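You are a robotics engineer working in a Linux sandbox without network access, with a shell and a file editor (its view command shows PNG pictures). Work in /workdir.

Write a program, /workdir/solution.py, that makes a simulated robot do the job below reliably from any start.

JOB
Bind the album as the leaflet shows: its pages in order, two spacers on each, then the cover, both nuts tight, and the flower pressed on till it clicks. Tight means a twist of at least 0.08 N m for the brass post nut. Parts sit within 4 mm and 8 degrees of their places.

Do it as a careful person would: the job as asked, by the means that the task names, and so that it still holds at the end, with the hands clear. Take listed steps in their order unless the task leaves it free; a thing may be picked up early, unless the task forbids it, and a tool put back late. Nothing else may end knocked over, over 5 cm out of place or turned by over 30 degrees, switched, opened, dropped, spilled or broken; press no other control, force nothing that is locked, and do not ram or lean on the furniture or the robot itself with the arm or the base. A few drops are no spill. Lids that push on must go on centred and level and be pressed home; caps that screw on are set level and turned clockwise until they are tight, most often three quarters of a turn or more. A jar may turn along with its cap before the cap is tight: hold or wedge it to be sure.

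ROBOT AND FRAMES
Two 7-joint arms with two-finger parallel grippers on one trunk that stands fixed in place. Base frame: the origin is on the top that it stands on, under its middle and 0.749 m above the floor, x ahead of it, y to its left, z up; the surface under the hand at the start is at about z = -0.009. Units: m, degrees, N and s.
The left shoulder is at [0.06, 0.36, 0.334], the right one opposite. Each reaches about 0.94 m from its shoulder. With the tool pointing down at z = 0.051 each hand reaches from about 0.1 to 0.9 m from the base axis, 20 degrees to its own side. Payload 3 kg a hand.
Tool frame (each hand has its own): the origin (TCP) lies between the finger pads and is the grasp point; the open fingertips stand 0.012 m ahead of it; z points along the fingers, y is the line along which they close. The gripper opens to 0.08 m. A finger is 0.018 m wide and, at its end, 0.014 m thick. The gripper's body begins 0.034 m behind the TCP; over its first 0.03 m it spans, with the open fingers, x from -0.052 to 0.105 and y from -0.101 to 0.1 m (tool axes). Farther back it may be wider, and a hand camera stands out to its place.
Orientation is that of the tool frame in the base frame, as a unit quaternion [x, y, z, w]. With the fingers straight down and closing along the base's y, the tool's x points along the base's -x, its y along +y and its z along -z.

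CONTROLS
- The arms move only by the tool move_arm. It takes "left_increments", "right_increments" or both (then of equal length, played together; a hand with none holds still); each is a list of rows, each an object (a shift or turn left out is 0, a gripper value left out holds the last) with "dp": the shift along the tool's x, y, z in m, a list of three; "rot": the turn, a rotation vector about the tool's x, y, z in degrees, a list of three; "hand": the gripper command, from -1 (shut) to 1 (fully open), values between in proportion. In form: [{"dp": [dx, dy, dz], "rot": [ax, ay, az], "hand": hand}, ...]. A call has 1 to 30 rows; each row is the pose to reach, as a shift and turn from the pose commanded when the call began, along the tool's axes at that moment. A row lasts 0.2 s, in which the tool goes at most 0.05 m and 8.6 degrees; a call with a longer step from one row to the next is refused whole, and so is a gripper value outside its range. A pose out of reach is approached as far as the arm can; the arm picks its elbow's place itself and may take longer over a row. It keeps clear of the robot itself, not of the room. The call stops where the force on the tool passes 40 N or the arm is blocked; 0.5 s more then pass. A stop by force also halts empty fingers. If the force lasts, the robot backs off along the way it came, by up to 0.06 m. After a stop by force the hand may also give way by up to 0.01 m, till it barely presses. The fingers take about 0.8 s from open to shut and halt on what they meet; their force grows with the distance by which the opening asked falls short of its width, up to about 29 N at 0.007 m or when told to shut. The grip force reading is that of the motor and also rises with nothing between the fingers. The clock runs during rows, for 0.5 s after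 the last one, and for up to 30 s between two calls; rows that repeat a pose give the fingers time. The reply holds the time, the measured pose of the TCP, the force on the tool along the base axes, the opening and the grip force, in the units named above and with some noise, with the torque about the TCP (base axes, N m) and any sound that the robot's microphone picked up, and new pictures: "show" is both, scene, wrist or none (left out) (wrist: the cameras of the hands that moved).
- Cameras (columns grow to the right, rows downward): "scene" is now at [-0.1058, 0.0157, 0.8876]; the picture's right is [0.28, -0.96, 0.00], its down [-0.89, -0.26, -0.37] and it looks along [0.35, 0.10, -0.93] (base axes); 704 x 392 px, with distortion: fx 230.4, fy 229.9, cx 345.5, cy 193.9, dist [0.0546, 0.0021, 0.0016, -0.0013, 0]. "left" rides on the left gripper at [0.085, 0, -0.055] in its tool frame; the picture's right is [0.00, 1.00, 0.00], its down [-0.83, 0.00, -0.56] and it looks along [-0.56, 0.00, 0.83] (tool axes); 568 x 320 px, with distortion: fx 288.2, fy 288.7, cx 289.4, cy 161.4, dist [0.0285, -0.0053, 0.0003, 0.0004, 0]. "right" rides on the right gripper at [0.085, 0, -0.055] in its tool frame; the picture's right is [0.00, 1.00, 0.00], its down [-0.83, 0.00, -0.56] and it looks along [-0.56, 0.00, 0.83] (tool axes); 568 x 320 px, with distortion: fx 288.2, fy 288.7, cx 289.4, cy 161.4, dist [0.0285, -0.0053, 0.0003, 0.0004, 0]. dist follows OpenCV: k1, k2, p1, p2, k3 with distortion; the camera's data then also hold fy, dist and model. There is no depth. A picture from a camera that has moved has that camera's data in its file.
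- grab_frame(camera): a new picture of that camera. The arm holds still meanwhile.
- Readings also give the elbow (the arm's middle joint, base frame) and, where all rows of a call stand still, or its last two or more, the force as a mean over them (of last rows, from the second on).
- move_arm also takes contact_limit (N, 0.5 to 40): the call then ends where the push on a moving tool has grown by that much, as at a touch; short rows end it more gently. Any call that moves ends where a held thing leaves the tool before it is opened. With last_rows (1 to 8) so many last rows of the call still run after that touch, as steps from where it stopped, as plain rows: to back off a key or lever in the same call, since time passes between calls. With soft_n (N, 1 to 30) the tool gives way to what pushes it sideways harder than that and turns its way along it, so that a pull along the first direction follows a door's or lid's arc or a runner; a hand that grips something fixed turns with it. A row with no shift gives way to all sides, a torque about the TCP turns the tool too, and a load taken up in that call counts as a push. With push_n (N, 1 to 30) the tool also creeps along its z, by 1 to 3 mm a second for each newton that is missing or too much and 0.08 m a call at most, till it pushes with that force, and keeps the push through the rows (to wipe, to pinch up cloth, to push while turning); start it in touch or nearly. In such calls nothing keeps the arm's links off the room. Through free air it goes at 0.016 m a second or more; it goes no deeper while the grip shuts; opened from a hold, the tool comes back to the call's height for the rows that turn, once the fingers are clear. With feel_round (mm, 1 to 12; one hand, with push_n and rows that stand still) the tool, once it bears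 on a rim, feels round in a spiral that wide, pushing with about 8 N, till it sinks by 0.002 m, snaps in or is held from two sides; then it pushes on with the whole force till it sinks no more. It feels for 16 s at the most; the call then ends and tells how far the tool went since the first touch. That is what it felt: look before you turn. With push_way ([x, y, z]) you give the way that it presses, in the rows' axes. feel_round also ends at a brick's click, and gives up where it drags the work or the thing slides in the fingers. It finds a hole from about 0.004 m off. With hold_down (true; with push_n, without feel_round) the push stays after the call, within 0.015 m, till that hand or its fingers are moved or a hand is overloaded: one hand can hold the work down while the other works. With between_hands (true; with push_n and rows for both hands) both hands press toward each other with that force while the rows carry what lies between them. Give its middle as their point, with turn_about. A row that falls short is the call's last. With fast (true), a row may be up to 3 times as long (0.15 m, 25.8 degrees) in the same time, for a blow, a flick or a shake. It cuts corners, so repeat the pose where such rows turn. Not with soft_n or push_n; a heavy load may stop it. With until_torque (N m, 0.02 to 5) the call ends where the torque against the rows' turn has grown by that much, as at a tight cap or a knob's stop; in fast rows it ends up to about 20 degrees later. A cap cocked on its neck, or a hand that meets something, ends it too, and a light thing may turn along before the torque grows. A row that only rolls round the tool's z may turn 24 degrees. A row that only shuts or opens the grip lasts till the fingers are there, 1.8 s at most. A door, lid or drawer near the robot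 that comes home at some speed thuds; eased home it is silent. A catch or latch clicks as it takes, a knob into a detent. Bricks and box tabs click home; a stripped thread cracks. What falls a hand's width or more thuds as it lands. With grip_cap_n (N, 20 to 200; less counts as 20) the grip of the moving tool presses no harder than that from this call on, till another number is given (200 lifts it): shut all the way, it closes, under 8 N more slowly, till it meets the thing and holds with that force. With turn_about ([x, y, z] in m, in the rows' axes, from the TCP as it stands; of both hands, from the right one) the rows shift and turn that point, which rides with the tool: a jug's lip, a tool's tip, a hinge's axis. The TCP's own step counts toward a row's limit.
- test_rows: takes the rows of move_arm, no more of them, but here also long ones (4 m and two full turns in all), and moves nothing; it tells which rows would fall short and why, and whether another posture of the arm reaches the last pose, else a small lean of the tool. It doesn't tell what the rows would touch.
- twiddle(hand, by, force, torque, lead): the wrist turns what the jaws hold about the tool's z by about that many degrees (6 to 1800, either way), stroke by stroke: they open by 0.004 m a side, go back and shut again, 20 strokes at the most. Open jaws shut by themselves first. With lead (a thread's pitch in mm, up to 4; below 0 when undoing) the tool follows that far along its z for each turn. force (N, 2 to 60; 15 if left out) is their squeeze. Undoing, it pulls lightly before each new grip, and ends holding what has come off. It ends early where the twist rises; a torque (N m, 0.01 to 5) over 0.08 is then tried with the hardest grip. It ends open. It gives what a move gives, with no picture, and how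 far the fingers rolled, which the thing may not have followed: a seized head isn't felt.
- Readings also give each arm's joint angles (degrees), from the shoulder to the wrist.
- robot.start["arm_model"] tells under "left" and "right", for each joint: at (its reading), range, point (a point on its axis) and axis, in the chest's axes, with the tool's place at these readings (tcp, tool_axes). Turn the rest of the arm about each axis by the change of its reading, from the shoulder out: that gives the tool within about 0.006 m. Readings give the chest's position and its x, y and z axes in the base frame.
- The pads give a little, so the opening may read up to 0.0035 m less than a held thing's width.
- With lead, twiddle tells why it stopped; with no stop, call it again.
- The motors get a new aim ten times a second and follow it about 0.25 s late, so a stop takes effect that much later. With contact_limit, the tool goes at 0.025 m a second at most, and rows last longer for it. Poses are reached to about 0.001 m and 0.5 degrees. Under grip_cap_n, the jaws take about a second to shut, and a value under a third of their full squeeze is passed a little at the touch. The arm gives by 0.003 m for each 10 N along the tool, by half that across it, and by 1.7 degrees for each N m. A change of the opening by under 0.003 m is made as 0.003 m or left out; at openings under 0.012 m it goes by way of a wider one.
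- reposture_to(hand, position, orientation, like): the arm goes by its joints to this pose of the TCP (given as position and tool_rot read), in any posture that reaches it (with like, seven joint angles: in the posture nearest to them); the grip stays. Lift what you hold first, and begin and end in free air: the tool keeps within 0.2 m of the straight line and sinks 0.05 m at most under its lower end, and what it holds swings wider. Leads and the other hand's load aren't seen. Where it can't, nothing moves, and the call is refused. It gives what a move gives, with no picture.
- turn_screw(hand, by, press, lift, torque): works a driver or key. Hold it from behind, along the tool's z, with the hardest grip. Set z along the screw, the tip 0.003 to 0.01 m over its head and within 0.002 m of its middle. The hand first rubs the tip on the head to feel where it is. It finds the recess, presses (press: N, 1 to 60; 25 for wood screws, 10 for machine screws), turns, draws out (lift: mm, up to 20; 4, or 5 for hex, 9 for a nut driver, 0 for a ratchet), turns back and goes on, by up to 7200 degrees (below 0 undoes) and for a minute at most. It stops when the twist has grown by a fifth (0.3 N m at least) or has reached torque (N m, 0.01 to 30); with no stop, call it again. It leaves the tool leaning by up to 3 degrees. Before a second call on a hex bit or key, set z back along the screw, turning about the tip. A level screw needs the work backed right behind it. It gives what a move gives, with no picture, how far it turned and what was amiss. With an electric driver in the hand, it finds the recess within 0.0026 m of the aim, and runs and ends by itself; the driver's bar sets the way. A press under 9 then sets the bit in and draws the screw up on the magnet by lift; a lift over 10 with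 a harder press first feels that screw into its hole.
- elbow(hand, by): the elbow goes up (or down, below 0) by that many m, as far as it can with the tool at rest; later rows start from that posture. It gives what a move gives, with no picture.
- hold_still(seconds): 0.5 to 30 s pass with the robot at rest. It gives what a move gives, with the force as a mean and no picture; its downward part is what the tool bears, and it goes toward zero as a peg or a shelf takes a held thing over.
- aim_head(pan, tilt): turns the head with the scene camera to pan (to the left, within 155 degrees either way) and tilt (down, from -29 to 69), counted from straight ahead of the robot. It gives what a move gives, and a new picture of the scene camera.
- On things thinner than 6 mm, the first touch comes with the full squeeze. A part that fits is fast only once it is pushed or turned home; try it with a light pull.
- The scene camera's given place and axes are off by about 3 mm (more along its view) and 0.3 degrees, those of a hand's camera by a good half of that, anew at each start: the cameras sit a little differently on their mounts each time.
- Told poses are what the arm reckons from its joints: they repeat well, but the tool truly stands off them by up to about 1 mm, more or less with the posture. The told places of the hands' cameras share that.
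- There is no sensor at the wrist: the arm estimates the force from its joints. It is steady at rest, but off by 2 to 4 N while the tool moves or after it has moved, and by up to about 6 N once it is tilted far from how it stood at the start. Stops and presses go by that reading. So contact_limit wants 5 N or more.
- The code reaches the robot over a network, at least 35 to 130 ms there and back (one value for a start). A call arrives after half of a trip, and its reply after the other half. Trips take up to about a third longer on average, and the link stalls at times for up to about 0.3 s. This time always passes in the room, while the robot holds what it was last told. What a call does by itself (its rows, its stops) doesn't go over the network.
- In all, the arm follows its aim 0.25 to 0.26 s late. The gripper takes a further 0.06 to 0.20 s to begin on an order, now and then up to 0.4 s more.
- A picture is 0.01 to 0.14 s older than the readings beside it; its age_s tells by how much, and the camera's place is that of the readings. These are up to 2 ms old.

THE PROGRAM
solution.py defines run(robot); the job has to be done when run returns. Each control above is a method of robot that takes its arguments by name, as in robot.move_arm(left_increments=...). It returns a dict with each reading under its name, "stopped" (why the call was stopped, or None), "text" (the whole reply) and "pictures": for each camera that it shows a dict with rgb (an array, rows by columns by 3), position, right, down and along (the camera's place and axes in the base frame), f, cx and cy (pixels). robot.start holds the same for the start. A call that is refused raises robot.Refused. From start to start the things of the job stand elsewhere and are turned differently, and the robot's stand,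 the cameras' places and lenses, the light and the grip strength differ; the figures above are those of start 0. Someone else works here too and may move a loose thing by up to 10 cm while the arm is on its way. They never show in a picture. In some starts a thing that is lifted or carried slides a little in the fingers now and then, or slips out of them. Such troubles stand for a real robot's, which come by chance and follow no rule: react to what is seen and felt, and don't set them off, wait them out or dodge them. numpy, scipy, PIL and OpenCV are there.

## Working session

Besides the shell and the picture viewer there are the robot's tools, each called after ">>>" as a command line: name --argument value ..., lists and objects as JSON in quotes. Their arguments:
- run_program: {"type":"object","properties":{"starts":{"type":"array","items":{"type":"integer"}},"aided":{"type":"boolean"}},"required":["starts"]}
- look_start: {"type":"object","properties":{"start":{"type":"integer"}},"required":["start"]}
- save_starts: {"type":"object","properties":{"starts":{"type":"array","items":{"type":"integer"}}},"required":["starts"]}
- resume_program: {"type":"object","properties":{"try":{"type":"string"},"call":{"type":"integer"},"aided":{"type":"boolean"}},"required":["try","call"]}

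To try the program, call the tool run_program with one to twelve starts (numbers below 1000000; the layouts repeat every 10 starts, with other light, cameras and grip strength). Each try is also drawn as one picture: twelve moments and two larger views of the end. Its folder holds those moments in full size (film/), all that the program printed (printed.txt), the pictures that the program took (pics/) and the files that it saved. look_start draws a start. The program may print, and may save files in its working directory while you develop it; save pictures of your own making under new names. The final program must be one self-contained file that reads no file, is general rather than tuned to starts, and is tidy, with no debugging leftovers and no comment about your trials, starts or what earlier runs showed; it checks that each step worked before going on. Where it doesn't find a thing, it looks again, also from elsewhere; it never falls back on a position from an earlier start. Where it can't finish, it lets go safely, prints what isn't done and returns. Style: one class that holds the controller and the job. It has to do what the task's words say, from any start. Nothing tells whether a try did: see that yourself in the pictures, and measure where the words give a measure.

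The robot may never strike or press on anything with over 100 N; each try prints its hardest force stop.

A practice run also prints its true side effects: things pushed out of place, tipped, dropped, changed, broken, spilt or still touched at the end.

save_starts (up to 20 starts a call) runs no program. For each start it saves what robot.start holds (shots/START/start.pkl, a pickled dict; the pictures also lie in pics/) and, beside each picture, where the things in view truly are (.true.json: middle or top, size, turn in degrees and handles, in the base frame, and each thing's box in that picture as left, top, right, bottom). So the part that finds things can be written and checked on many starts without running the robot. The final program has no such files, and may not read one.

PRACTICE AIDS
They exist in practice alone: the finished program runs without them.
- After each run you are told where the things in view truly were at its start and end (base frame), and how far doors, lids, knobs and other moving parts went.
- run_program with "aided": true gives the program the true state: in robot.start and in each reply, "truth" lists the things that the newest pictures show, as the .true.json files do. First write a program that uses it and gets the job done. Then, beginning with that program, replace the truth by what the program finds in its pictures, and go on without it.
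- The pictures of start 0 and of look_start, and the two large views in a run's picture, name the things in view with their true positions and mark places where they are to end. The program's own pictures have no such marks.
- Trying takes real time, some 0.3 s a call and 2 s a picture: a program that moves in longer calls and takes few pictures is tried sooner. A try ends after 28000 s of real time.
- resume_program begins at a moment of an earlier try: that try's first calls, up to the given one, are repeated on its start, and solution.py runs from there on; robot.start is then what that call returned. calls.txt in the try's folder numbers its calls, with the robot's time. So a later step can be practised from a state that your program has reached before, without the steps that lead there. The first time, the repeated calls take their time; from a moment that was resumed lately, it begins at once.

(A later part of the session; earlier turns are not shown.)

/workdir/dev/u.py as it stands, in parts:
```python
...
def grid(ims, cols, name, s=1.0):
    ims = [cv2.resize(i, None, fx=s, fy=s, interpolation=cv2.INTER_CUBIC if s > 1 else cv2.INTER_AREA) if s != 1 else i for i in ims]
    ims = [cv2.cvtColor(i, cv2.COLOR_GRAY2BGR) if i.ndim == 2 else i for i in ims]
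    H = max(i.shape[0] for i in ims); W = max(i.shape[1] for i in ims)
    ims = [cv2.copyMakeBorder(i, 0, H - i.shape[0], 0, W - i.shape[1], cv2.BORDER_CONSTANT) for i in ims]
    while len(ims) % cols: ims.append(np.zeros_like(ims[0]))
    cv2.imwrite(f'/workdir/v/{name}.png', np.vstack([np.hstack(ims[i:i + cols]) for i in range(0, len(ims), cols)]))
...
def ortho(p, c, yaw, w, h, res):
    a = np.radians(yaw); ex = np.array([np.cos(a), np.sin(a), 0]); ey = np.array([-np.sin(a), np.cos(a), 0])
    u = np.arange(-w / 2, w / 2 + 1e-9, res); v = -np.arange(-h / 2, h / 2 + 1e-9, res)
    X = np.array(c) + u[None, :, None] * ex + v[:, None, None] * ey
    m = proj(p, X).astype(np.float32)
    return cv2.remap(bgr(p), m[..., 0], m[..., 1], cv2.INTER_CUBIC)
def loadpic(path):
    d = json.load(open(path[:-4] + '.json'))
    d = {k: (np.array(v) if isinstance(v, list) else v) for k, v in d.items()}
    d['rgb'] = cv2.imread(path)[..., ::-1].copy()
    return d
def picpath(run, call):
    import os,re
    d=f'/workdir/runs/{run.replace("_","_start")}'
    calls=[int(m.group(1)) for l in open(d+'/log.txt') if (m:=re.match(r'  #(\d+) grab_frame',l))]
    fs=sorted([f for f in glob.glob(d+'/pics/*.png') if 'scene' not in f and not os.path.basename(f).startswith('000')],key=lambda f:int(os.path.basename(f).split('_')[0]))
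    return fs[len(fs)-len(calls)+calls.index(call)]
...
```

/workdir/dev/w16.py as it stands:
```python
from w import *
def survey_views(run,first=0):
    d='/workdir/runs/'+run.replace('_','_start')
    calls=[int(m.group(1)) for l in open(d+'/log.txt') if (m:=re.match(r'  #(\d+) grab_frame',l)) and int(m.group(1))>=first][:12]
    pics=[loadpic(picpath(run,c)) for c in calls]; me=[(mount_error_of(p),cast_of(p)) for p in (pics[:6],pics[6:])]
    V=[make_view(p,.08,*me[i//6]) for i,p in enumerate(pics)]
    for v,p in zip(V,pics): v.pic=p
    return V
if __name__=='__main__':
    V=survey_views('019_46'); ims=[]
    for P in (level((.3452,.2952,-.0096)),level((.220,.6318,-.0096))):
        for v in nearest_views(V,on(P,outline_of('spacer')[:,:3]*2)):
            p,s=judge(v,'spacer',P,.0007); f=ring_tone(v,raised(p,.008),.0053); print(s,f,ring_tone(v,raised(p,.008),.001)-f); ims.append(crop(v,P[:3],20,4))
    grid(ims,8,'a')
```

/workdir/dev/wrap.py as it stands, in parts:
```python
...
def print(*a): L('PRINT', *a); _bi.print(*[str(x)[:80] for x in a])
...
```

```bash
cd /workdir; W=190 ./lg 036_106 76 88 | grep -v "judge"; for r in 020_46 022_66 026_86; do n=$(grep "FEEL_FOR" runs/${r/_/_start}/log.txt | head -1 | sed 's/.*call \([0-9]*\).*/\1/'); echo $r $n; [ -n "$n" ] && W=190 ./lg $r $((n+3)) $((n+9)) | grep -v "fit\|judge"; done; n=$(grep "FEEL_FOR" runs/037_start136/log.txt | head -1 | sed 's/.*call \([0-9]*\).*/\1/'); W=190 ./lg 037_136 $((n+3)) $((n+6)) ;  W=190 ./lg 037_126 731 734
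```

```text
 #76 left {n: 1, hand: 1.0} t 169.3 [231.2 223.8 112.8] F [0.7, 0.4, -0.6] T 0.14 gap 0.0797 q [ 21 5 8 155 11 72 6] 
 #77 grab_frame left
 fit spacer [135.68 279.09 -1.4 345. 0. 0. ] d [0.36 1.59 0. 0. 0. 0. ] sup 1.00/1.00 vis 1.00 med 0.83
 #78 left {n: 5, dp: [0.1, 1.8, 112.9]} t 170.9 [149.2 247.8 46. ] F [-1.2, -0.7, -1.7] T -0.21 gap 0.0797 q [ 28 12 7 166 18 53 2] TEXT left hand out of reach, approached as far as the arm 
 #79 left {n: 1, dp: [-1.0, -1.2, -1.3]} t 171.7 [150.7 245.7 46.5] F [-0.7, 0.5, -1.3] T 0.1 gap 0.0797 q [ 28 13 7 166 18 53 2] 
 #80 left {n: 1, dp: [-2.1, 0.4, 2.1]} t 172.5 [150.7 246.9 44. ] F [-1.8, 2.3, -2.9] T 0.2 gap 0.0797 q [ 28 13 7 166 18 52 2] 
 #81 grab_frame left
 fit spacer [137.11 279.68 -1.4 345. 0. 0. ] d [1.43 0.59 0. 0. 0. 0. ] sup 1.00/1.00 vis 1.00 med 0.90
 #82 left {cl: 9, n: 9, dp: [-10.7, 1.1, 30.8]} t 173.6 [148.2 246.6 41.2] F [-0.9, -1.5, -0.3] T -0.18 gap 0.0797 q [ 28 14 7 166 18 52 2] TEXT left hand out of reach, approached as far as 
 #83 left {n: 1, dp: [-0.9, -1.3, -1.2]} t 174.3 [150. 244.8 41.1] F [-2.0, -1.3, -2.9] T -0.13 gap 0.0797 q [ 28 14 7 166 18 52 2] 
 #84 left {cl: 9, n: 7, dp: [-18.9, -0.0, 15.6]} t 176.3 [149. 245.2 16.3] F [-0.7, -0.4, -1.0] T -0.04 gap 0.0797 q [ 28 20 7 164 19 47 1] 
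 #85 left {cl: 7, n: 20, dp: [1.7, 3.2, 19.6]} t 179.0 [143.4 248.8 13.2] F [-0.6, 0.8, 0.3] T 0.08 gap 0.0797 q [ 28 21 8 165 20 46 1] STOP stopped in row 10 the force on the tool changed b
 #86 left {n: 1, dp: [6.4, 1.2, 7.9]} t 179.7 [134.7 252. 13.4] F [-0.6, -1.8, -0.7] T -0.17 gap 0.0797 q [ 28 21 8 166 20 45 0] 
 #87 left {n: 1, hand: -1.0} t 181.1 [134.3 251.8 13.3] F [-0.3, -0.5, -2.7] T -0.08 gap 0.0146 q [ 28 21 8 166 20 45 0] 
 #88 left {n: 4, dp: [15.4, -0.0, -29.1]} t 182.5 [147. 248.5 43.4] F [-2.7, -1.2, -3.3] T -0.18 gap 0.0146 q [ 27 13 7 167 18 52 2] 
020_46
022_66
026_86
 #710 left {n: 1, hand: 0.1} t 1124.3 [191.2 186. 107. ] F [-1.5, -1.4, 3.0] T -0.19 gap 0.0449 q [ 54 6 7 155 -12 71 -4] 
 #711 left {n: 5, dp: [-0.1, -0.0, 113.7]} t 1125.9 [168. 272.3 36.7] F [-0.2, -0.2, 4.4] T -0.28 gap 0.0449 q [ 51 15 3 166 -21 52 1] 
 #712 left {cl: 9, n: 8, dp: [-13.0, 0.5, 27.2]} t 1128.3 [165.8 283.8 13.7] F [-1.2, -1.4, 6.1] T -0.46 gap 0.0449 q [ 51 21 1 166 -25 46 4] STOP stopped in row 8 the force on the tool chan
PRINT Trouble with the near spacer on the orange page: the fingers met something above the spacer
 #713 left {n: 4, dp: [15.4, -0.1, -29.1]} t 1129.6 [168.8 270.9 43.7] F [-0.4, 0.0, 2.1] T -0.4 gap 0.0449 q [ 51 13 3 166 -21 53 0] 
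 #731 left {n: 1, hand: 0.1} t 1186.2 [214.9 203.3 106.9] F [-1.8, -3.4, 0.6] T -0.08 gap 0.0449 q [ 43 7 8 153 -8 72 -2] 
 #732 left {n: 5, dp: [-0.3, -0.1, 113.7]} t 1187.8 [170.3 280.7 36.3] F [-1.2, -2.7, -0.5] T -0.01 gap 0.0449 q [ 41 15 5 166 -16 52 2] 
 #733 left {cl: 9, n: 8, dp: [-12.5, -0.6, 27.1]} t 1189.6 [165.3 287.7 20.4] F [0.5, -3.0, 0.9] T 0.23 gap 0.0449 q [ 43 19 2 166 -17 48 2] TEXT left hand out of reach, approached as far as
 #734 left {n: 1, dp: [-1.1, 0.9, -1.4]} t 1190.4 [167.4 286.6 20.3] F [-0.3, -2.6, 0.3] T 0.17 gap 0.0449 q [ 43 19 2 166 -17 48 2] 
```

```bash
cd /workdir; grep -l "FEEL_FOR\|FEEL_OUT\|GROPE" runs/*/log.txt | tr '\n' ' '; for r in 020_46 022_66 026_86 019_46; do echo $r; tail -3 runs/${r/_/_start}/printed.txt | cut -c1-100; done; ls shots | tr '\n' ' '
```

```text
runs/026_start62/log.txt runs/026_start68/log.txt runs/026_start76/log.txt runs/029_start72/log.txt runs/031_start106/log.txt runs/037_start123/log.txt runs/037_start126/log.txt runs/037_start136/log.txt 020_46
022_66
Trouble with the near spacer on the orange page: no spacer is within reach
Trouble with the near spacer on the orange page: no spacer is within reach
Not done: the near spacer on the orange page, the cover, the far nut, the near n
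026_86
Trouble with the pink page: the pink is no longer where it was
Trouble with the pink page: the pink is no longer where it was
Not done: the pink page, the far spacer on the pink page, the near spacer on the
019_46
0 1 10 11 12 13 14 15 16 17 18 19 2 3 4 5 6 7 8 9 
```

```bash
cd /workdir; ls runs | sed 's/_start/ /' | awk '{a[$1]=a[$1]" "$2} END{for(k in a) print k":"a[k]}' | sort | tail -22; for r in 023_66 024_66 025_66 023_46; do [ -d runs/${r/_/_start} ] && (echo $r; grep -n "hand.: 0.1\|RESULT" runs/${r/_/_start}/log.txt | head -8 | cut -c1-200); done; cat dev/x4.py
```

```text
016: 8
017: 32
018: 32 33 34 38 46
019: 34 36 46
020: 34 46
021: 34
022: 50 51 52 53 54 55 56 57 58 59 64 66
023: 56 57
024: 50 51 53 58
025: 51 52 54 55 58 59
026: 60 61 62 63 65 67 68 69 74 76 78 86
027: 65 68 86
028: 69
029: 70 71 72 73 75 77 79 82 84 88 96 98
030: 72
031: 100 101 102 103 104 105 106 107 108 109 112 114
032: 114
033: 104 105 106 108 72 96
034: 106
035: 104
036: 105 106 108 72 96
037: 120 121 122 123 124 125 126 127 128 129 132 136
def experiment(d):
    hand = 'right'
    p, a = d.tool(hand); L('RESULT', p, d.joints(hand))
    for s in [(x, y, -.01) for x in (-.012, -.006, 0, .006, .012) for y in (-.012, -.006, 0, .006, .012)]:
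        r = d.robot.r.test_rows(right_increments=[{'dp': (np.array(s) * (1, 1, 0) @ a).tolist()}, {'dp': (np.array(s) @ a).tolist()}])
        q = follow(hand, d.joints(hand)[None], p + s, a)
        L('RESULT', s, (d.spare_room(hand, q, MAST, d.joints('left'))[0, 1:] * 1000).round(1), r['text'][:170].replace('\n', ' | '))
```

```bash
cd /workdir/dev; cat u.py; ls ../runs/037_start127/pics | head -8; cat > w60.py <<'E'
from w16 import *
seen={}
for d in sorted(glob.glob('/workdir/runs/0[1-9]*_start*')):
    run=d.split('/')[-1].replace('_start','_'); s=int(run.split('_')[1])
    if int(run[:3])<15: continue
    try:
        L=open(d+'/log.txt').read()
        if not re.match(r'  #1 move_arm left',L): continue
        calls=[int(c) for c in re.findall(r'  #(\d+) grab_frame',L)[:12]]
        if len(calls)==12 and calls[-1]<60: seen[s]=(run,calls)
    except Exception as e: pass
pickle.dump(seen,open('surveys.pkl','wb'))
out=[]
for s,(run,calls) in seen.items():
    P=np.array([loadpic(picpath(run,c))['rgb'] for c in calls])
    f=[(P[i:i+6,...,1]>=252).mean() for i in (0,6)]; m=[np.median(P[i:i+6]) for i in (0,6)]
    out.append((max(f),run,f,m))
print(len(out))
for x in sorted(out,reverse=True)[:14]: print(x[1],np.round(x[2],3),x[3])
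print(sorted((min(x[3]),x[1]) for x in out)[:5])
E
OMP_NUM_THREADS=1 python w60.py
```

```text
import pickle, numpy as np, cv2, json, glob
def ld(run, n):
    return pickle.load(open(glob.glob(f'/workdir/runs/{run}*/{n}.pkl')[0], 'rb'))
def bgr(p): return np.ascontiguousarray(p['rgb'][..., ::-1])
def grid(ims, cols, name, s=1.0):
    ims = [cv2.resize(i, None, fx=s, fy=s, interpolation=cv2.INTER_CUBIC if s > 1 else cv2.INTER_AREA) if s != 1 else i for i in ims]
    ims = [cv2.cvtColor(i, cv2.COLOR_GRAY2BGR) if i.ndim == 2 else i for i in ims]
    H = max(i.shape[0] for i in ims); W = max(i.shape[1] for i in ims)
    ims = [cv2.copyMakeBorder(i, 0, H - i.shape[0], 0, W - i.shape[1], cv2.BORDER_CONSTANT) for i in ims]
    while len(ims) % cols: ims.append(np.zeros_like(ims[0]))
    cv2.imwrite(f'/workdir/v/{name}.png', np.vstack([np.hstack(ims[i:i + cols]) for i in range(0, len(ims), cols)]))
def proj(p, X):
    X = np.asarray(X, float) - p['position']
    z = X @ p['along']; x = X @ p['right'] / z; y = X @ p['down'] / z
    k1, k2, p1, p2, k3 = p['dist']; r2 = x * x + y * y
    g = 1 + k1 * r2 + k2 * r2 ** 2 + k3 * r2 ** 3
    return np.stack([p['f'] * (x * g + 2 * p1 * x * y + p2 * (r2 + 2 * x * x)) + p['cx'], p['fy'] * (y * g + p1 * (r2 + 2 * y * y) + 2 * p2 * x * y) + p['cy']], -1)
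def ray(p, uv):
    K = np.array([[p['f'], 0, p['cx']], [0, p['fy'], p['cy']], [0, 0, 1]])
    q = cv2.undistortPoints(np.array(uv, float).reshape(-1, 1, 2), K, np.array(p['dist'], float)).reshape(-1, 2)
    return q[:, :1] * p['right'] + q[:, 1:] * p['down'] + p['along']
def onz(p, uv, z):
    d = ray(p, uv); return p['position'] + d * ((z - p['position'][2]) / d[:, 2:])
def ortho(p, c, yaw, w, h, res):
    a = np.radians(yaw); ex = np.array([np.cos(a), np.sin(a), 0]); ey = np.array([-np.sin(a), np.cos(a), 0])
    u = np.arange(-w / 2, w / 2 + 1e-9, res); v = -np.arange(-h / 2, h / 2 + 1e-9, res)
    X = np.array(c) + u[None, :, None] * ex + v[:, None, None] * ey
    m = proj(p, X).astype(np.float32)
    return cv2.remap(bgr(p), m[..., 0], m[..., 1], cv2.INTER_CUBIC)
def loadpic(path):
    d = json.load(open(path[:-4] + '.json'))
    d = {k: (np.array(v) if isinstance(v, list) else v) for k, v in d.items()}
    d['rgb'] = cv2.imread(path)[..., ::-1].copy()
    return d
def picpath(run, call):
    import os,re
    d=f'/workdir/runs/{run.replace("_","_start")}'
    calls=[int(m.group(1)) for l in open(d+'/log.txt') if (m:=re.match(r'  #(\d+) grab_frame',l))]
    fs=sorted([f for f in glob.glob(d+'/pics/*.png') if 'scene' not in f and not os.path.basename(f).startswith('000')],key=lambda f:int(os.path.basename(f).split('_')[0]))
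    return fs[len(fs)-len(calls)+calls.index(call)]
def gap_at(run, call):
    import re
    g={}
    for l in open(f'/workdir/runs/{run.replace("_","_start")}/log.txt'):
        m=re.match(r'  #(\d+) (\w+) (left|right)',l)
        if not m: continue
        if int(m.group(1))==call: return m.group(3),g.get(m.group(3),.08)
        k=re.search(r' gap ([0-9.]+)',l)
        if k: g[m.group(3)]=float(k.group(1))
def state(run, call=10**9):
    fs=glob.glob(f'/workdir/runs/{run.replace("_","_start")}/state_*.pkl'); n=lambda f:int(f.split('_')[-1][:-4])
    return pickle.load(open(max([f for f in fs if n(f)<=call] or [min(fs,key=n)],key=n),'rb'))
000_left.json
000_left.png
000_right.json
000_right.png
000_scene.json
000_scene.png
013_left.json
013_left.png
72
037_123 [0.015 0.273] [163.0, 211.0]
037_127 [0.128 0.009] [172.0, 141.0]
029_75 [0.097 0.   ] [169.0, 111.0]
037_129 [0.082 0.003] [168.0, 125.0]
026_78 [0.035 0.   ] [149.0, 144.0]
026_76 [0.014 0.024] [157.0, 155.0]
026_62 [0.016 0.008] [141.0, 143.0]
037_132 [0.013 0.002] [154.0, 135.0]
023_56 [0.    0.012] [124.0, 145.0]
031_109 [0.001 0.01 ] [127.0, 155.0]
015_42 [0.008 0.   ] [140.0, 117.0]
024_50 [0.    0.008] [122.0, 147.0]
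020_46 [0.003 0.007] [147.0, 149.0]
027_65 [0.006 0.   ] [119.0, 116.0]
[(93.0, '026_60'), (94.0, '037_121'), (96.0, '018_32'), (97.0, '019_36'), (97.0, '031_107')]
```

>>> save_starts --starts '[123,127,102,114,200,201,202,203,204,205,206,207,208,209,210,211,212,213,214,215]'

```text
shots/123: start.pkl, pics/000_scene.true.json, pics/000_right.true.json, pics/000_left.true.json
shots/127: start.pkl, pics/000_scene.true.json, pics/000_right.true.json, pics/000_left.true.json
shots/102: start.pkl, pics/000_scene.true.json, pics/000_right.true.json, pics/000_left.true.json
shots/114: start.pkl, pics/000_scene.true.json, pics/000_right.true.json, pics/000_left.true.json
shots/200: start.pkl, pics/000_scene.true.json, pics/000_right.true.json, pics/000_left.true.json
shots/201: start.pkl, pics/000_scene.true.json, pics/000_right.true.json, pics/000_left.true.json
shots/202: start.pkl, pics/000_scene.true.json, pics/000_right.true.json, pics/000_left.true.json
shots/203: start.pkl, pics/000_scene.true.json, pics/000_right.true.json, pics/000_left.true.json
shots/204: start.pkl, pics/000_scene.true.json, pics/000_right.true.json, pics/000_left.true.json
shots/205: start.pkl, pics/000_scene.true.json, pics/000_right.true.json, pics/000_left.true.json
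shots/206: start.pkl, pics/000_scene.true.json, pics/000_right.true.json, pics/000_left.true.json
shots/207: start.pkl, pics/000_scene.true.json, pics/000_right.true.json, pics/000_left.true.json
shots/208: start.pkl, pics/000_scene.true.json, pics/000_right.true.json, pics/000_left.true.json
shots/209: start.pkl, pics/000_scene.true.json, pics/000_right.true.json, pics/000_left.true.json
shots/210: start.pkl, pics/000_scene.true.json, pics/000_right.true.json, pics/000_left.true.json
shots/211: start.pkl, pics/000_scene.true.json, pics/000_right.true.json, pics/000_left.true.json
shots/212: start.pkl, pics/000_scene.true.json, pics/000_right.true.json, pics/000_left.true.json
shots/213: start.pkl, pics/000_scene.true.json, pics/000_right.true.json, pics/000_left.true.json
shots/214: start.pkl, pics/000_scene.true.json, pics/000_right.true.json, pics/000_left.true.json
shots/215: start.pkl, pics/000_scene.true.json, pics/000_right.true.json, pics/000_left.true.json
```

>>> save_starts --starts '[216,217,218,219,220,221,222,223,224,225,226,227,228,229,230,231,232,233,234,235]'

```text
shots/216: start.pkl, pics/000_scene.true.json, pics/000_right.true.json, pics/000_left.true.json
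shots/217: start.pkl, pics/000_scene.true.json, pics/000_right.true.json, pics/000_left.true.json
shots/218: start.pkl, pics/000_scene.true.json, pics/000_right.true.json, pics/000_left.true.json
shots/219: start.pkl, pics/000_scene.true.json, pics/000_right.true.json, pics/000_left.true.json
shots/220: start.pkl, pics/000_scene.true.json, pics/000_right.true.json, pics/000_left.true.json
shots/221: start.pkl, pics/000_scene.true.json, pics/000_right.true.json, pics/000_left.true.json
shots/222: start.pkl, pics/000_scene.true.json, pics/000_right.true.json, pics/000_left.true.json
shots/223: start.pkl, pics/000_scene.true.json, pics/000_right.true.json, pics/000_left.true.json
shots/224: start.pkl, pics/000_scene.true.json, pics/000_right.true.json, pics/000_left.true.json
shots/225: start.pkl, pics/000_scene.true.json, pics/000_right.true.json, pics/000_left.true.json
shots/226: start.pkl, pics/000_scene.true.json, pics/000_right.true.json, pics/000_left.true.json
shots/227: start.pkl, pics/000_scene.true.json, pics/000_right.true.json, pics/000_left.true.json
shots/228: start.pkl, pics/000_scene.true.json, pics/000_right.true.json, pics/000_left.true.json
shots/229: start.pkl, pics/000_scene.true.json, pics/000_right.true.json, pics/000_left.true.json
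shots/230: start.pkl, pics/000_scene.true.json, pics/000_right.true.json, pics/000_left.true.json
shots/231: start.pkl, pics/000_scene.true.json, pics/000_right.true.json, pics/000_left.true.json
shots/232: start.pkl, pics/000_scene.true.json, pics/000_right.true.json, pics/000_left.true.json
shots/233: start.pkl, pics/000_scene.true.json, pics/000_right.true.json, pics/000_left.true.json
shots/234: start.pkl, pics/000_scene.true.json, pics/000_right.true.json, pics/000_left.true.json
shots/235: start.pkl, pics/000_scene.true.json, pics/000_right.true.json, pics/000_left.true.json
```

>>> save_starts --starts '[236,237,238,239,240,241,242,243,244,245,246,247,248,249,250,251,252,253,254,255]'

```text
shots/236: start.pkl, pics/000_scene.true.json, pics/000_right.true.json, pics/000_left.true.json
shots/237: start.pkl, pics/000_scene.true.json, pics/000_right.true.json, pics/000_left.true.json
shots/238: start.pkl, pics/000_scene.true.json, pics/000_right.true.json, pics/000_left.true.json
shots/239: start.pkl, pics/000_scene.true.json, pics/000_right.true.json, pics/000_left.true.json
shots/240: start.pkl, pics/000_scene.true.json, pics/000_right.true.json, pics/000_left.true.json
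shots/241: start.pkl, pics/000_scene.true.json, pics/000_right.true.json, pics/000_left.true.json
shots/242: start.pkl, pics/000_scene.true.json, pics/000_right.true.json, pics/000_left.true.json
shots/243: start.pkl, pics/000_scene.true.json, pics/000_right.true.json, pics/000_left.true.json
shots/244: start.pkl, pics/000_scene.true.json, pics/000_right.true.json, pics/000_left.true.json
shots/245: start.pkl, pics/000_scene.true.json, pics/000_right.true.json, pics/000_left.true.json
shots/246: start.pkl, pics/000_scene.true.json, pics/000_right.true.json, pics/000_left.true.json
shots/247: start.pkl, pics/000_scene.true.json, pics/000_right.true.json, pics/000_left.true.json
shots/248: start.pkl, pics/000_scene.true.json, pics/000_right.true.json, pics/000_left.true.json
shots/249: start.pkl, pics/000_scene.true.json, pics/000_right.true.json, pics/000_left.true.json
shots/250: start.pkl, pics/000_scene.true.json, pics/000_right.true.json, pics/000_left.true.json
shots/251: start.pkl, pics/000_scene.true.json, pics/000_right.true.json, pics/000_left.true.json
shots/252: start.pkl, pics/000_scene.true.json, pics/000_right.true.json, pics/000_left.true.json
shots/253: start.pkl, pics/000_scene.true.json, pics/000_right.true.json, pics/000_left.true.json
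shots/254: start.pkl, pics/000_scene.true.json, pics/000_right.true.json, pics/000_left.true.json
shots/255: start.pkl, pics/000_scene.true.json, pics/000_right.true.json, pics/000_left.true.json
```

>>> save_starts --starts '[256,257,258,259,260,261,262,263,264,265,266,267,268,269,270,271,272,273,274,275]'

```text
shots/256: start.pkl, pics/000_scene.true.json, pics/000_right.true.json, pics/000_left.true.json
shots/257: start.pkl, pics/000_scene.true.json, pics/000_right.true.json, pics/000_left.true.json
shots/258: start.pkl, pics/000_scene.true.json, pics/000_right.true.json, pics/000_left.true.json
shots/259: start.pkl, pics/000_scene.true.json, pics/000_right.true.json, pics/000_left.true.json
start 260: the simulator could not run this start; take another
shots/261: start.pkl, pics/000_scene.true.json, pics/000_right.true.json, pics/000_left.true.json
shots/262: start.pkl, pics/000_scene.true.json, pics/000_right.true.json, pics/000_left.true.json
shots/263: start.pkl, pics/000_scene.true.json, pics/000_right.true.json, pics/000_left.true.json
shots/264: start.pkl, pics/000_scene.true.json, pics/000_right.true.json, pics/000_left.true.json
shots/265: start.pkl, pics/000_scene.true.json, pics/000_right.true.json, pics/000_left.true.json
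shots/266: start.pkl, pics/000_scene.true.json, pics/000_right.true.json, pics/000_left.true.json
shots/267: start.pkl, pics/000_scene.true.json, pics/000_right.true.json, pics/000_left.true.json
shots/268: start.pkl, pics/000_scene.true.json, pics/000_right.true.json, pics/000_left.true.json
shots/269: start.pkl, pics/000_scene.true.json, pics/000_right.true.json, pics/000_left.true.json
shots/270: start.pkl, pics/000_scene.true.json, pics/000_right.true.json, pics/000_left.true.json
shots/271: start.pkl, pics/000_scene.true.json, pics/000_right.true.json, pics/000_left.true.json
shots/272: start.pkl, pics/000_scene.true.json, pics/000_right.true.json, pics/000_left.true.json
shots/273: start.pkl, pics/000_scene.true.json, pics/000_right.true.json, pics/000_left.true.json
shots/274: start.pkl, pics/000_scene.true.json, pics/000_right.true.json, pics/000_left.true.json
shots/275: start.pkl, pics/000_scene.true.json, pics/000_right.true.json, pics/000_left.true.json
```

>>> save_starts --starts '[276,277,278,279,280,281,282,283,284,285,286,287,288,289,290,291,292,293,294,295]'

```text
shots/276: start.pkl, pics/000_scene.true.json, pics/000_right.true.json, pics/000_left.true.json
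shots/277: start.pkl, pics/000_scene.true.json, pics/000_right.true.json, pics/000_left.true.json
shots/278: start.pkl, pics/000_scene.true.json, pics/000_right.true.json, pics/000_left.true.json
shots/279: start.pkl, pics/000_scene.true.json, pics/000_right.true.json, pics/000_left.true.json
shots/280: start.pkl, pics/000_scene.true.json, pics/000_right.true.json, pics/000_left.true.json
shots/281: start.pkl, pics/000_scene.true.json, pics/000_right.true.json, pics/000_left.true.json
shots/282: start.pkl, pics/000_scene.true.json, pics/000_right.true.json, pics/000_left.true.json
shots/283: start.pkl, pics/000_scene.true.json, pics/000_right.true.json, pics/000_left.true.json
shots/284: start.pkl, pics/000_scene.true.json, pics/000_right.true.json, pics/000_left.true.json
shots/285: start.pkl, pics/000_scene.true.json, pics/000_right.true.json, pics/000_left.true.json
shots/286: start.pkl, pics/000_scene.true.json, pics/000_right.true.json, pics/000_left.true.json
shots/287: start.pkl, pics/000_scene.true.json, pics/000_right.true.json, pics/000_left.true.json
shots/288: start.pkl, pics/000_scene.true.json, pics/000_right.true.json, pics/000_left.true.json
shots/289: start.pkl, pics/000_scene.true.json, pics/000_right.true.json, pics/000_left.true.json
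shots/290: start.pkl, pics/000_scene.true.json, pics/000_right.true.json, pics/000_left.true.json
shots/291: start.pkl, pics/000_scene.true.json, pics/000_right.true.json, pics/000_left.true.json
shots/292: start.pkl, pics/000_scene.true.json, pics/000_right.true.json, pics/000_left.true.json
shots/293: start.pkl, pics/000_scene.true.json, pics/000_right.true.json, pics/000_left.true.json
shots/294: start.pkl, pics/000_scene.true.json, pics/000_right.true.json, pics/000_left.true.json
shots/295: start.pkl, pics/000_scene.true.json, pics/000_right.true.json, pics/000_left.true.json
```

>>> save_starts --starts '[296,297,298,299,300,301,302,303,304,305,306,307,308,309,310,311,312,313,314,315]'

```text
shots/296: start.pkl, pics/000_scene.true.json, pics/000_right.true.json, pics/000_left.true.json
shots/297: start.pkl, pics/000_scene.true.json, pics/000_right.true.json, pics/000_left.true.json
shots/298: start.pkl, pics/000_scene.true.json, pics/000_right.true.json, pics/000_left.true.json
shots/299: start.pkl, pics/000_scene.true.json, pics/000_right.true.json, pics/000_left.true.json
shots/300: start.pkl, pics/000_scene.true.json, pics/000_right.true.json, pics/000_left.true.json
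shots/301: start.pkl, pics/000_scene.true.json, pics/000_right.true.json, pics/000_left.true.json
shots/302: start.pkl, pics/000_scene.true.json, pics/000_right.true.json, pics/000_left.true.json
shots/303: start.pkl, pics/000_scene.true.json, pics/000_right.true.json, pics/000_left.true.json
shots/304: start.pkl, pics/000_scene.true.json, pics/000_right.true.json, pics/000_left.true.json
shots/305: start.pkl, pics/000_scene.true.json, pics/000_right.true.json, pics/000_left.true.json
shots/306: start.pkl, pics/000_scene.true.json, pics/000_right.true.json, pics/000_left.true.json
shots/307: start.pkl, pics/000_scene.true.json, pics/000_right.true.json, pics/000_left.true.json
shots/308: start.pkl, pics/000_scene.true.json, pics/000_right.true.json, pics/000_left.true.json
shots/309: start.pkl, pics/000_scene.true.json, pics/000_right.true.json, pics/000_left.true.json
shots/310: start.pkl, pics/000_scene.true.json, pics/000_right.true.json, pics/000_left.true.json
shots/311: start.pkl, pics/000_scene.true.json, pics/000_right.true.json, pics/000_left.true.json
shots/312: start.pkl, pics/000_scene.true.json, pics/000_right.true.json, pics/000_left.true.json
shots/313: start.pkl, pics/000_scene.true.json, pics/000_right.true.json, pics/000_left.true.json
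shots/314: start.pkl, pics/000_scene.true.json, pics/000_right.true.json, pics/000_left.true.json
shots/315: start.pkl, pics/000_scene.true.json, pics/000_right.true.json, pics/000_left.true.json
```

>>> save_starts --starts '[316,317,318,319,320,321,322,323,324,325,326,327,328,329,330,331,332,333,334,335]'

```text
shots/316: start.pkl, pics/000_scene.true.json, pics/000_right.true.json, pics/000_left.true.json
shots/317: start.pkl, pics/000_scene.true.json, pics/000_right.true.json, pics/000_left.true.json
shots/318: start.pkl, pics/000_scene.true.json, pics/000_right.true.json, pics/000_left.true.json
shots/319: start.pkl, pics/000_scene.true.json, pics/000_right.true.json, pics/000_left.true.json
shots/320: start.pkl, pics/000_scene.true.json, pics/000_right.true.json, pics/000_left.true.json
shots/321: start.pkl, pics/000_scene.true.json, pics/000_right.true.json, pics/000_left.true.json
shots/322: start.pkl, pics/000_scene.true.json, pics/000_right.true.json, pics/000_left.true.json
shots/323: start.pkl, pics/000_scene.true.json, pics/000_right.true.json, pics/000_left.true.json
shots/324: start.pkl, pics/000_scene.true.json, pics/000_right.true.json, pics/000_left.true.json
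shots/325: start.pkl, pics/000_scene.true.json, pics/000_right.true.json, pics/000_left.true.json
shots/326: start.pkl, pics/000_scene.true.json, pics/000_right.true.json, pics/000_left.true.json
shots/327: start.pkl, pics/000_scene.true.json, pics/000_right.true.json, pics/000_left.true.json
shots/328: start.pkl, pics/000_scene.true.json, pics/000_right.true.json, pics/000_left.true.json
shots/329: start.pkl, pics/000_scene.true.json, pics/000_right.true.json, pics/000_left.true.json
shots/330: start.pkl, pics/000_scene.true.json, pics/000_right.true.json, pics/000_left.true.json
shots/331: start.pkl, pics/000_scene.true.json, pics/000_right.true.json, pics/000_left.true.json
shots/332: start.pkl, pics/000_scene.true.json, pics/000_right.true.json, pics/000_left.true.json
shots/333: start.pkl, pics/000_scene.true.json, pics/000_right.true.json, pics/000_left.true.json
shots/334: start.pkl, pics/000_scene.true.json, pics/000_right.true.json, pics/000_left.true.json
shots/335: start.pkl, pics/000_scene.true.json, pics/000_right.true.json, pics/000_left.true.json
```

>>> save_starts --starts '[336,337,338,339,340,341,342,343,344,345,346,347,348,349,350,351,352,353,354,355]'

```text
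shots/336: start.pkl, pics/000_scene.true.json, pics/000_right.true.json, pics/000_left.true.json
shots/337: start.pkl, pics/000_scene.true.json, pics/000_right.true.json, pics/000_left.true.json
shots/338: start.pkl, pics/000_scene.true.json, pics/000_right.true.json, pics/000_left.true.json
shots/339: start.pkl, pics/000_scene.true.json, pics/000_right.true.json, pics/000_left.true.json
shots/340: start.pkl, pics/000_scene.true.json, pics/000_right.true.json, pics/000_left.true.json
shots/341: start.pkl, pics/000_scene.true.json, pics/000_right.true.json, pics/000_left.true.json
shots/342: start.pkl, pics/000_scene.true.json, pics/000_right.true.json, pics/000_left.true.json
shots/343: start.pkl, pics/000_scene.true.json, pics/000_right.true.json, pics/000_left.true.json
shots/344: start.pkl, pics/000_scene.true.json, pics/000_right.true.json, pics/000_left.true.json
shots/345: start.pkl, pics/000_scene.true.json, pics/000_right.true.json, pics/000_left.true.json
shots/346: start.pkl, pics/000_scene.true.json, pics/000_right.true.json, pics/000_left.true.json
shots/347: start.pkl, pics/000_scene.true.json, pics/000_right.true.json, pics/000_left.true.json
shots/348: start.pkl, pics/000_scene.true.json, pics/000_right.true.json, pics/000_left.true.json
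shots/349: start.pkl, pics/000_scene.true.json, pics/000_right.true.json, pics/000_left.true.json
shots/350: start.pkl, pics/000_scene.true.json, pics/000_right.true.json, pics/000_left.true.json
shots/351: start.pkl, pics/000_scene.true.json, pics/000_right.true.json, pics/000_left.true.json
shots/352: start.pkl, pics/000_scene.true.json, pics/000_right.true.json, pics/000_left.true.json
shots/353: start.pkl, pics/000_scene.true.json, pics/000_right.true.json, pics/000_left.true.json
shots/354: start.pkl, pics/000_scene.true.json, pics/000_right.true.json, pics/000_left.true.json
shots/355: start.pkl, pics/000_scene.true.json, pics/000_right.true.json, pics/000_left.true.json
```

>>> save_starts --starts '[356,357,358,359,360,361,362,363,364,365,366,367,368,369,370,371,372,373,374,375]'

```text
shots/356: start.pkl, pics/000_scene.true.json, pics/000_right.true.json, pics/000_left.true.json
shots/357: start.pkl, pics/000_scene.true.json, pics/000_right.true.json, pics/000_left.true.json
shots/358: start.pkl, pics/000_scene.true.json, pics/000_right.true.json, pics/000_left.true.json
shots/359: start.pkl, pics/000_scene.true.json, pics/000_right.true.json, pics/000_left.true.json
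shots/360: start.pkl, pics/000_scene.true.json, pics/000_right.true.json, pics/000_left.true.json
shots/361: start.pkl, pics/000_scene.true.json, pics/000_right.true.json, pics/000_left.true.json
shots/362: start.pkl, pics/000_scene.true.json, pics/000_right.true.json, pics/000_left.true.json
shots/363: start.pkl, pics/000_scene.true.json, pics/000_right.true.json, pics/000_left.true.json
shots/364: start.pkl, pics/000_scene.true.json, pics/000_right.true.json, pics/000_left.true.json
shots/365: start.pkl, pics/000_scene.true.json, pics/000_right.true.json, pics/000_left.true.json
shots/366: start.pkl, pics/000_scene.true.json, pics/000_right.true.json, pics/000_left.true.json
shots/367: start.pkl, pics/000_scene.true.json, pics/000_right.true.json, pics/000_left.true.json
shots/368: start.pkl, pics/000_scene.true.json, pics/000_right.true.json, pics/000_left.true.json
shots/369: start.pkl, pics/000_scene.true.json, pics/000_right.true.json, pics/000_left.true.json
shots/370: start.pkl, pics/000_scene.true.json, pics/000_right.true.json, pics/000_left.true.json
shots/371: start.pkl, pics/000_scene.true.json, pics/000_right.true.json, pics/000_left.true.json
shots/372: start.pkl, pics/000_scene.true.json, pics/000_right.true.json, pics/000_left.true.json
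shots/373: start.pkl, pics/000_scene.true.json, pics/000_right.true.json, pics/000_left.true.json
shots/374: start.pkl, pics/000_scene.true.json, pics/000_right.true.json, pics/000_left.true.json
shots/375: start.pkl, pics/000_scene.true.json, pics/000_right.true.json, pics/000_left.true.json
```

```bash
cd /workdir/dev; cat > w61.py <<'E'
from u import *
out=[]
for d in glob.glob('/workdir/shots/*'):
    s=int(d.split('/')[-1]); P=[cv2.imread(f'{d}/pics/000_{c}.png') for c in ('scene','left','right')]
    if P[0] is None: continue
    f=[(p[...,1]>=250).mean() for p in P]; m=[np.median(p) for p in P]
    sh=[cv2.Laplacian(cv2.GaussianBlur(p[...,1].astype(np.float32),(0,0),.7),-1).std()/np.median(p) for p in P[1:]]
    out.append((s,f,m,sh))
out.sort(key=lambda x:-sum(x[1]))
for x in out[:26]: print(x[0],np.round(x[1],2),x[2])
print('dark',[(x[0],x[2]) for x in sorted(out,key=lambda x:sum(x[2]))[:8]])
ims=[]
for x in out[:12]:
    im=cv2.imread(f'/workdir/shots/{x[0]}/pics/000_scene.png'); cv2.putText(im,str(x[0]),(5,30),0,1,(0,0,255),2); ims.append(im)
grid(ims,4,'a',.5)
E
python w61.py
```

```text
242 [0.45 0.   0.  ] [np.float64(228.0), np.float64(104.5), np.float64(119.0)]
123 [0.04 0.   0.15] [np.float64(101.0), np.float64(144.0), np.float64(179.0)]
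291 [0.12 0.   0.  ] [np.float64(119.0), np.float64(121.0), np.float64(122.0)]
7 [0.1 0.  0. ] [np.float64(114.0), np.float64(124.0), np.float64(124.0)]
280 [0.06 0.   0.02] [np.float64(96.0), np.float64(122.0), np.float64(159.0)]
311 [0.08 0.   0.  ] [np.float64(90.0), np.float64(115.0), np.float64(146.0)]
16 [0.05 0.02 0.  ] [np.float64(105.0), np.float64(156.0), np.float64(125.0)]
127 [0.07 0.   0.  ] [np.float64(111.0), np.float64(128.0), np.float64(121.0)]
261 [0.07 0.   0.  ] [np.float64(89.0), np.float64(114.0), np.float64(115.0)]
262 [0.07 0.   0.  ] [np.float64(120.0), np.float64(126.0), np.float64(124.0)]
343 [0.07 0.   0.  ] [np.float64(124.0), np.float64(136.0), np.float64(117.0)]
266 [0.07 0.   0.  ] [np.float64(132.0), np.float64(138.0), np.float64(114.0)]
13 [0.07 0.   0.  ] [np.float64(105.0), np.float64(112.0), np.float64(101.0)]
200 [0.06 0.   0.  ] [np.float64(103.0), np.float64(99.0), np.float64(110.0)]
267 [0.06 0.   0.  ] [np.float64(101.0), np.float64(100.0), np.float64(100.0)]
208 [0.06 0.   0.  ] [np.float64(128.0), np.float64(111.0), np.float64(135.0)]
220 [0.06 0.   0.  ] [np.float64(99.0), np.float64(83.0), np.float64(74.0)]
232 [0.05 0.   0.  ] [np.float64(108.0), np.float64(122.0), np.float64(95.0)]
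321 [0.06 0.   0.  ] [np.float64(114.0), np.float64(122.0), np.float64(125.0)]
331 [0.06 0.   0.  ] [np.float64(109.0), np.float64(122.0), np.float64(123.0)]
14 [0.06 0.   0.  ] [np.float64(106.0), np.float64(123.0), np.float64(100.0)]
322 [0.05 0.   0.  ] [np.float64(106.0), np.float64(96.0), np.float64(101.0)]
15 [0.05 0.   0.  ] [np.float64(108.0), np.float64(131.0), np.float64(127.0)]
336 [0.05 0.   0.  ] [np.float64(105.0), np.float64(130.0), np.float64(121.0)]
318 [0.05 0.   0.  ] [np.float64(112.0), np.float64(93.0), np.float64(114.0)]
254 [0.05 0.   0.  ] [np.float64(105.0), np.float64(123.0), np.float64(109.0)]
dark [(256, [np.float64(79.0), np.float64(70.0), np.float64(76.0)]), (316, [np.float64(74.0), np.float64(95.0), np.float64(78.0)]), (236, [np.float64(72.0), np.float64(93.0), np.float64(87.0)]), (220, [np.float64(99.0), np.float64(83.0), np.float64(74.0)]), (301, [np.float64(81.0), np.float64(95.0), np.float64(85.0)]), (342, [np.float64(92.0), np.float64(95.0), np.float64(81.0)]), (219, [np.float64(92.0), np.float64(86.0), np.float64(94.0)]), (309, [np.float64(80.0), np.float64(100.0), np.float64(92.0)])]
```

View /workdir/v/a.png

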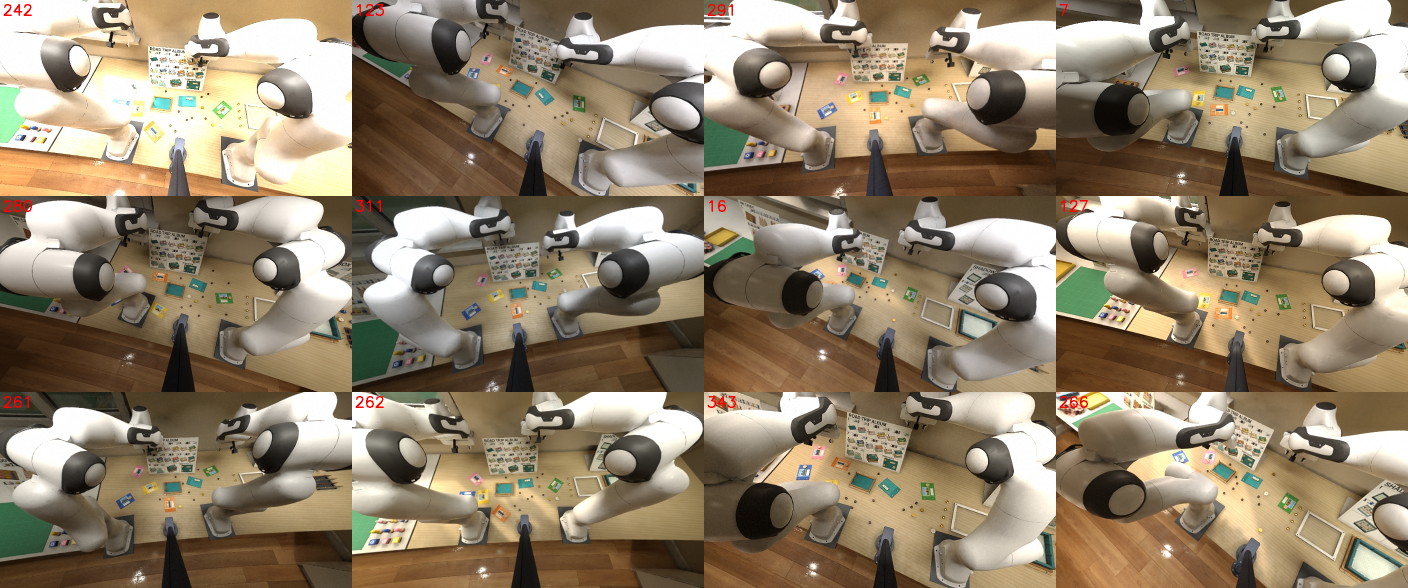

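```bash
cd /workdir/dev; cat > w62.py <<'E'
from u import *
out=[]
for d in glob.glob('/workdir/shots/*'):
    s=int(d.split('/')[-1])
    try: P=[loadpic(f'{d}/pics/000_{c}.png') for c in ('scene','left','right')]
    except Exception: continue
    o=ortho(P[0],(.3,.25,0),0,.4,1.0,.005).astype(np.float32); b,g,r=cv2.split(o)
    wood=(r>=g)&(g-b>.1*g)&(g-b<.38*g)&(r-g<.25*g)&(g>40)
    wood=cv2.erode(wood.astype(np.uint8),np.ones((3,3)))>0
    v=b[wood]; sun=np.percentile(v,95)/np.percentile(v,30) if len(v)>100 else 0
    out.append((s,round(float(sun),2),[int(np.percentile(p['rgb'][...,1],75)) for p in P[1:]]))
print('sun',sorted(out,key=lambda x:-x[1])[:22])
print('gain',sorted(out,key=lambda x:-max(x[2]))[:16])
print('dark',sorted(out,key=lambda x:min(x[2]))[:10])
print([x for x in out if x[0] in (123,127)],len(out))
E
python w62.py
```

```text
sun [(270, 2.14, [157, 169]), (301, 1.89, [118, 118]), (364, 1.86, [145, 119]), (15, 1.83, [162, 162]), (238, 1.78, [133, 126]), (332, 1.78, [153, 151]), (205, 1.74, [126, 126]), (294, 1.72, [157, 130]), (208, 1.71, [138, 167]), (348, 1.69, [144, 121]), (324, 1.69, [126, 154]), (310, 1.69, [123, 124]), (370, 1.68, [157, 161]), (127, 1.67, [171, 145]), (17, 1.65, [120, 121]), (261, 1.64, [144, 147]), (253, 1.63, [159, 101]), (309, 1.61, [133, 122]), (1, 1.61, [141, 142]), (311, 1.6, [145, 181]), (251, 1.59, [133, 153]), (357, 1.59, [128, 149])]
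gain [(123, 1.3, [178, 218]), (16, 1.44, [198, 145]), (280, 1.48, [157, 191]), (293, 1.5, [190, 155]), (288, 1.41, [167, 185]), (4, 1.57, [184, 150]), (311, 1.6, [145, 181]), (212, 1.4, [179, 147]), (8, 1.52, [135, 178]), (326, 1.49, [178, 147]), (266, 1.44, [178, 137]), (344, 1.42, [176, 112]), (375, 1.24, [153, 175]), (234, 1.28, [175, 168]), (244, 1.36, [171, 148]), (127, 1.67, [171, 145])]
dark [(256, 1.46, [89, 91]), (220, 1.49, [105, 91]), (305, 1.46, [97, 147]), (316, 1.38, [122, 100]), (253, 1.63, [159, 101]), (226, 1.37, [127, 102]), (297, 1.32, [124, 104]), (286, 1.47, [130, 105]), (346, 1.3, [145, 108]), (273, 1.32, [121, 108])]
[(123, 1.3, [178, 218]), (127, 1.67, [171, 145])] 199
```

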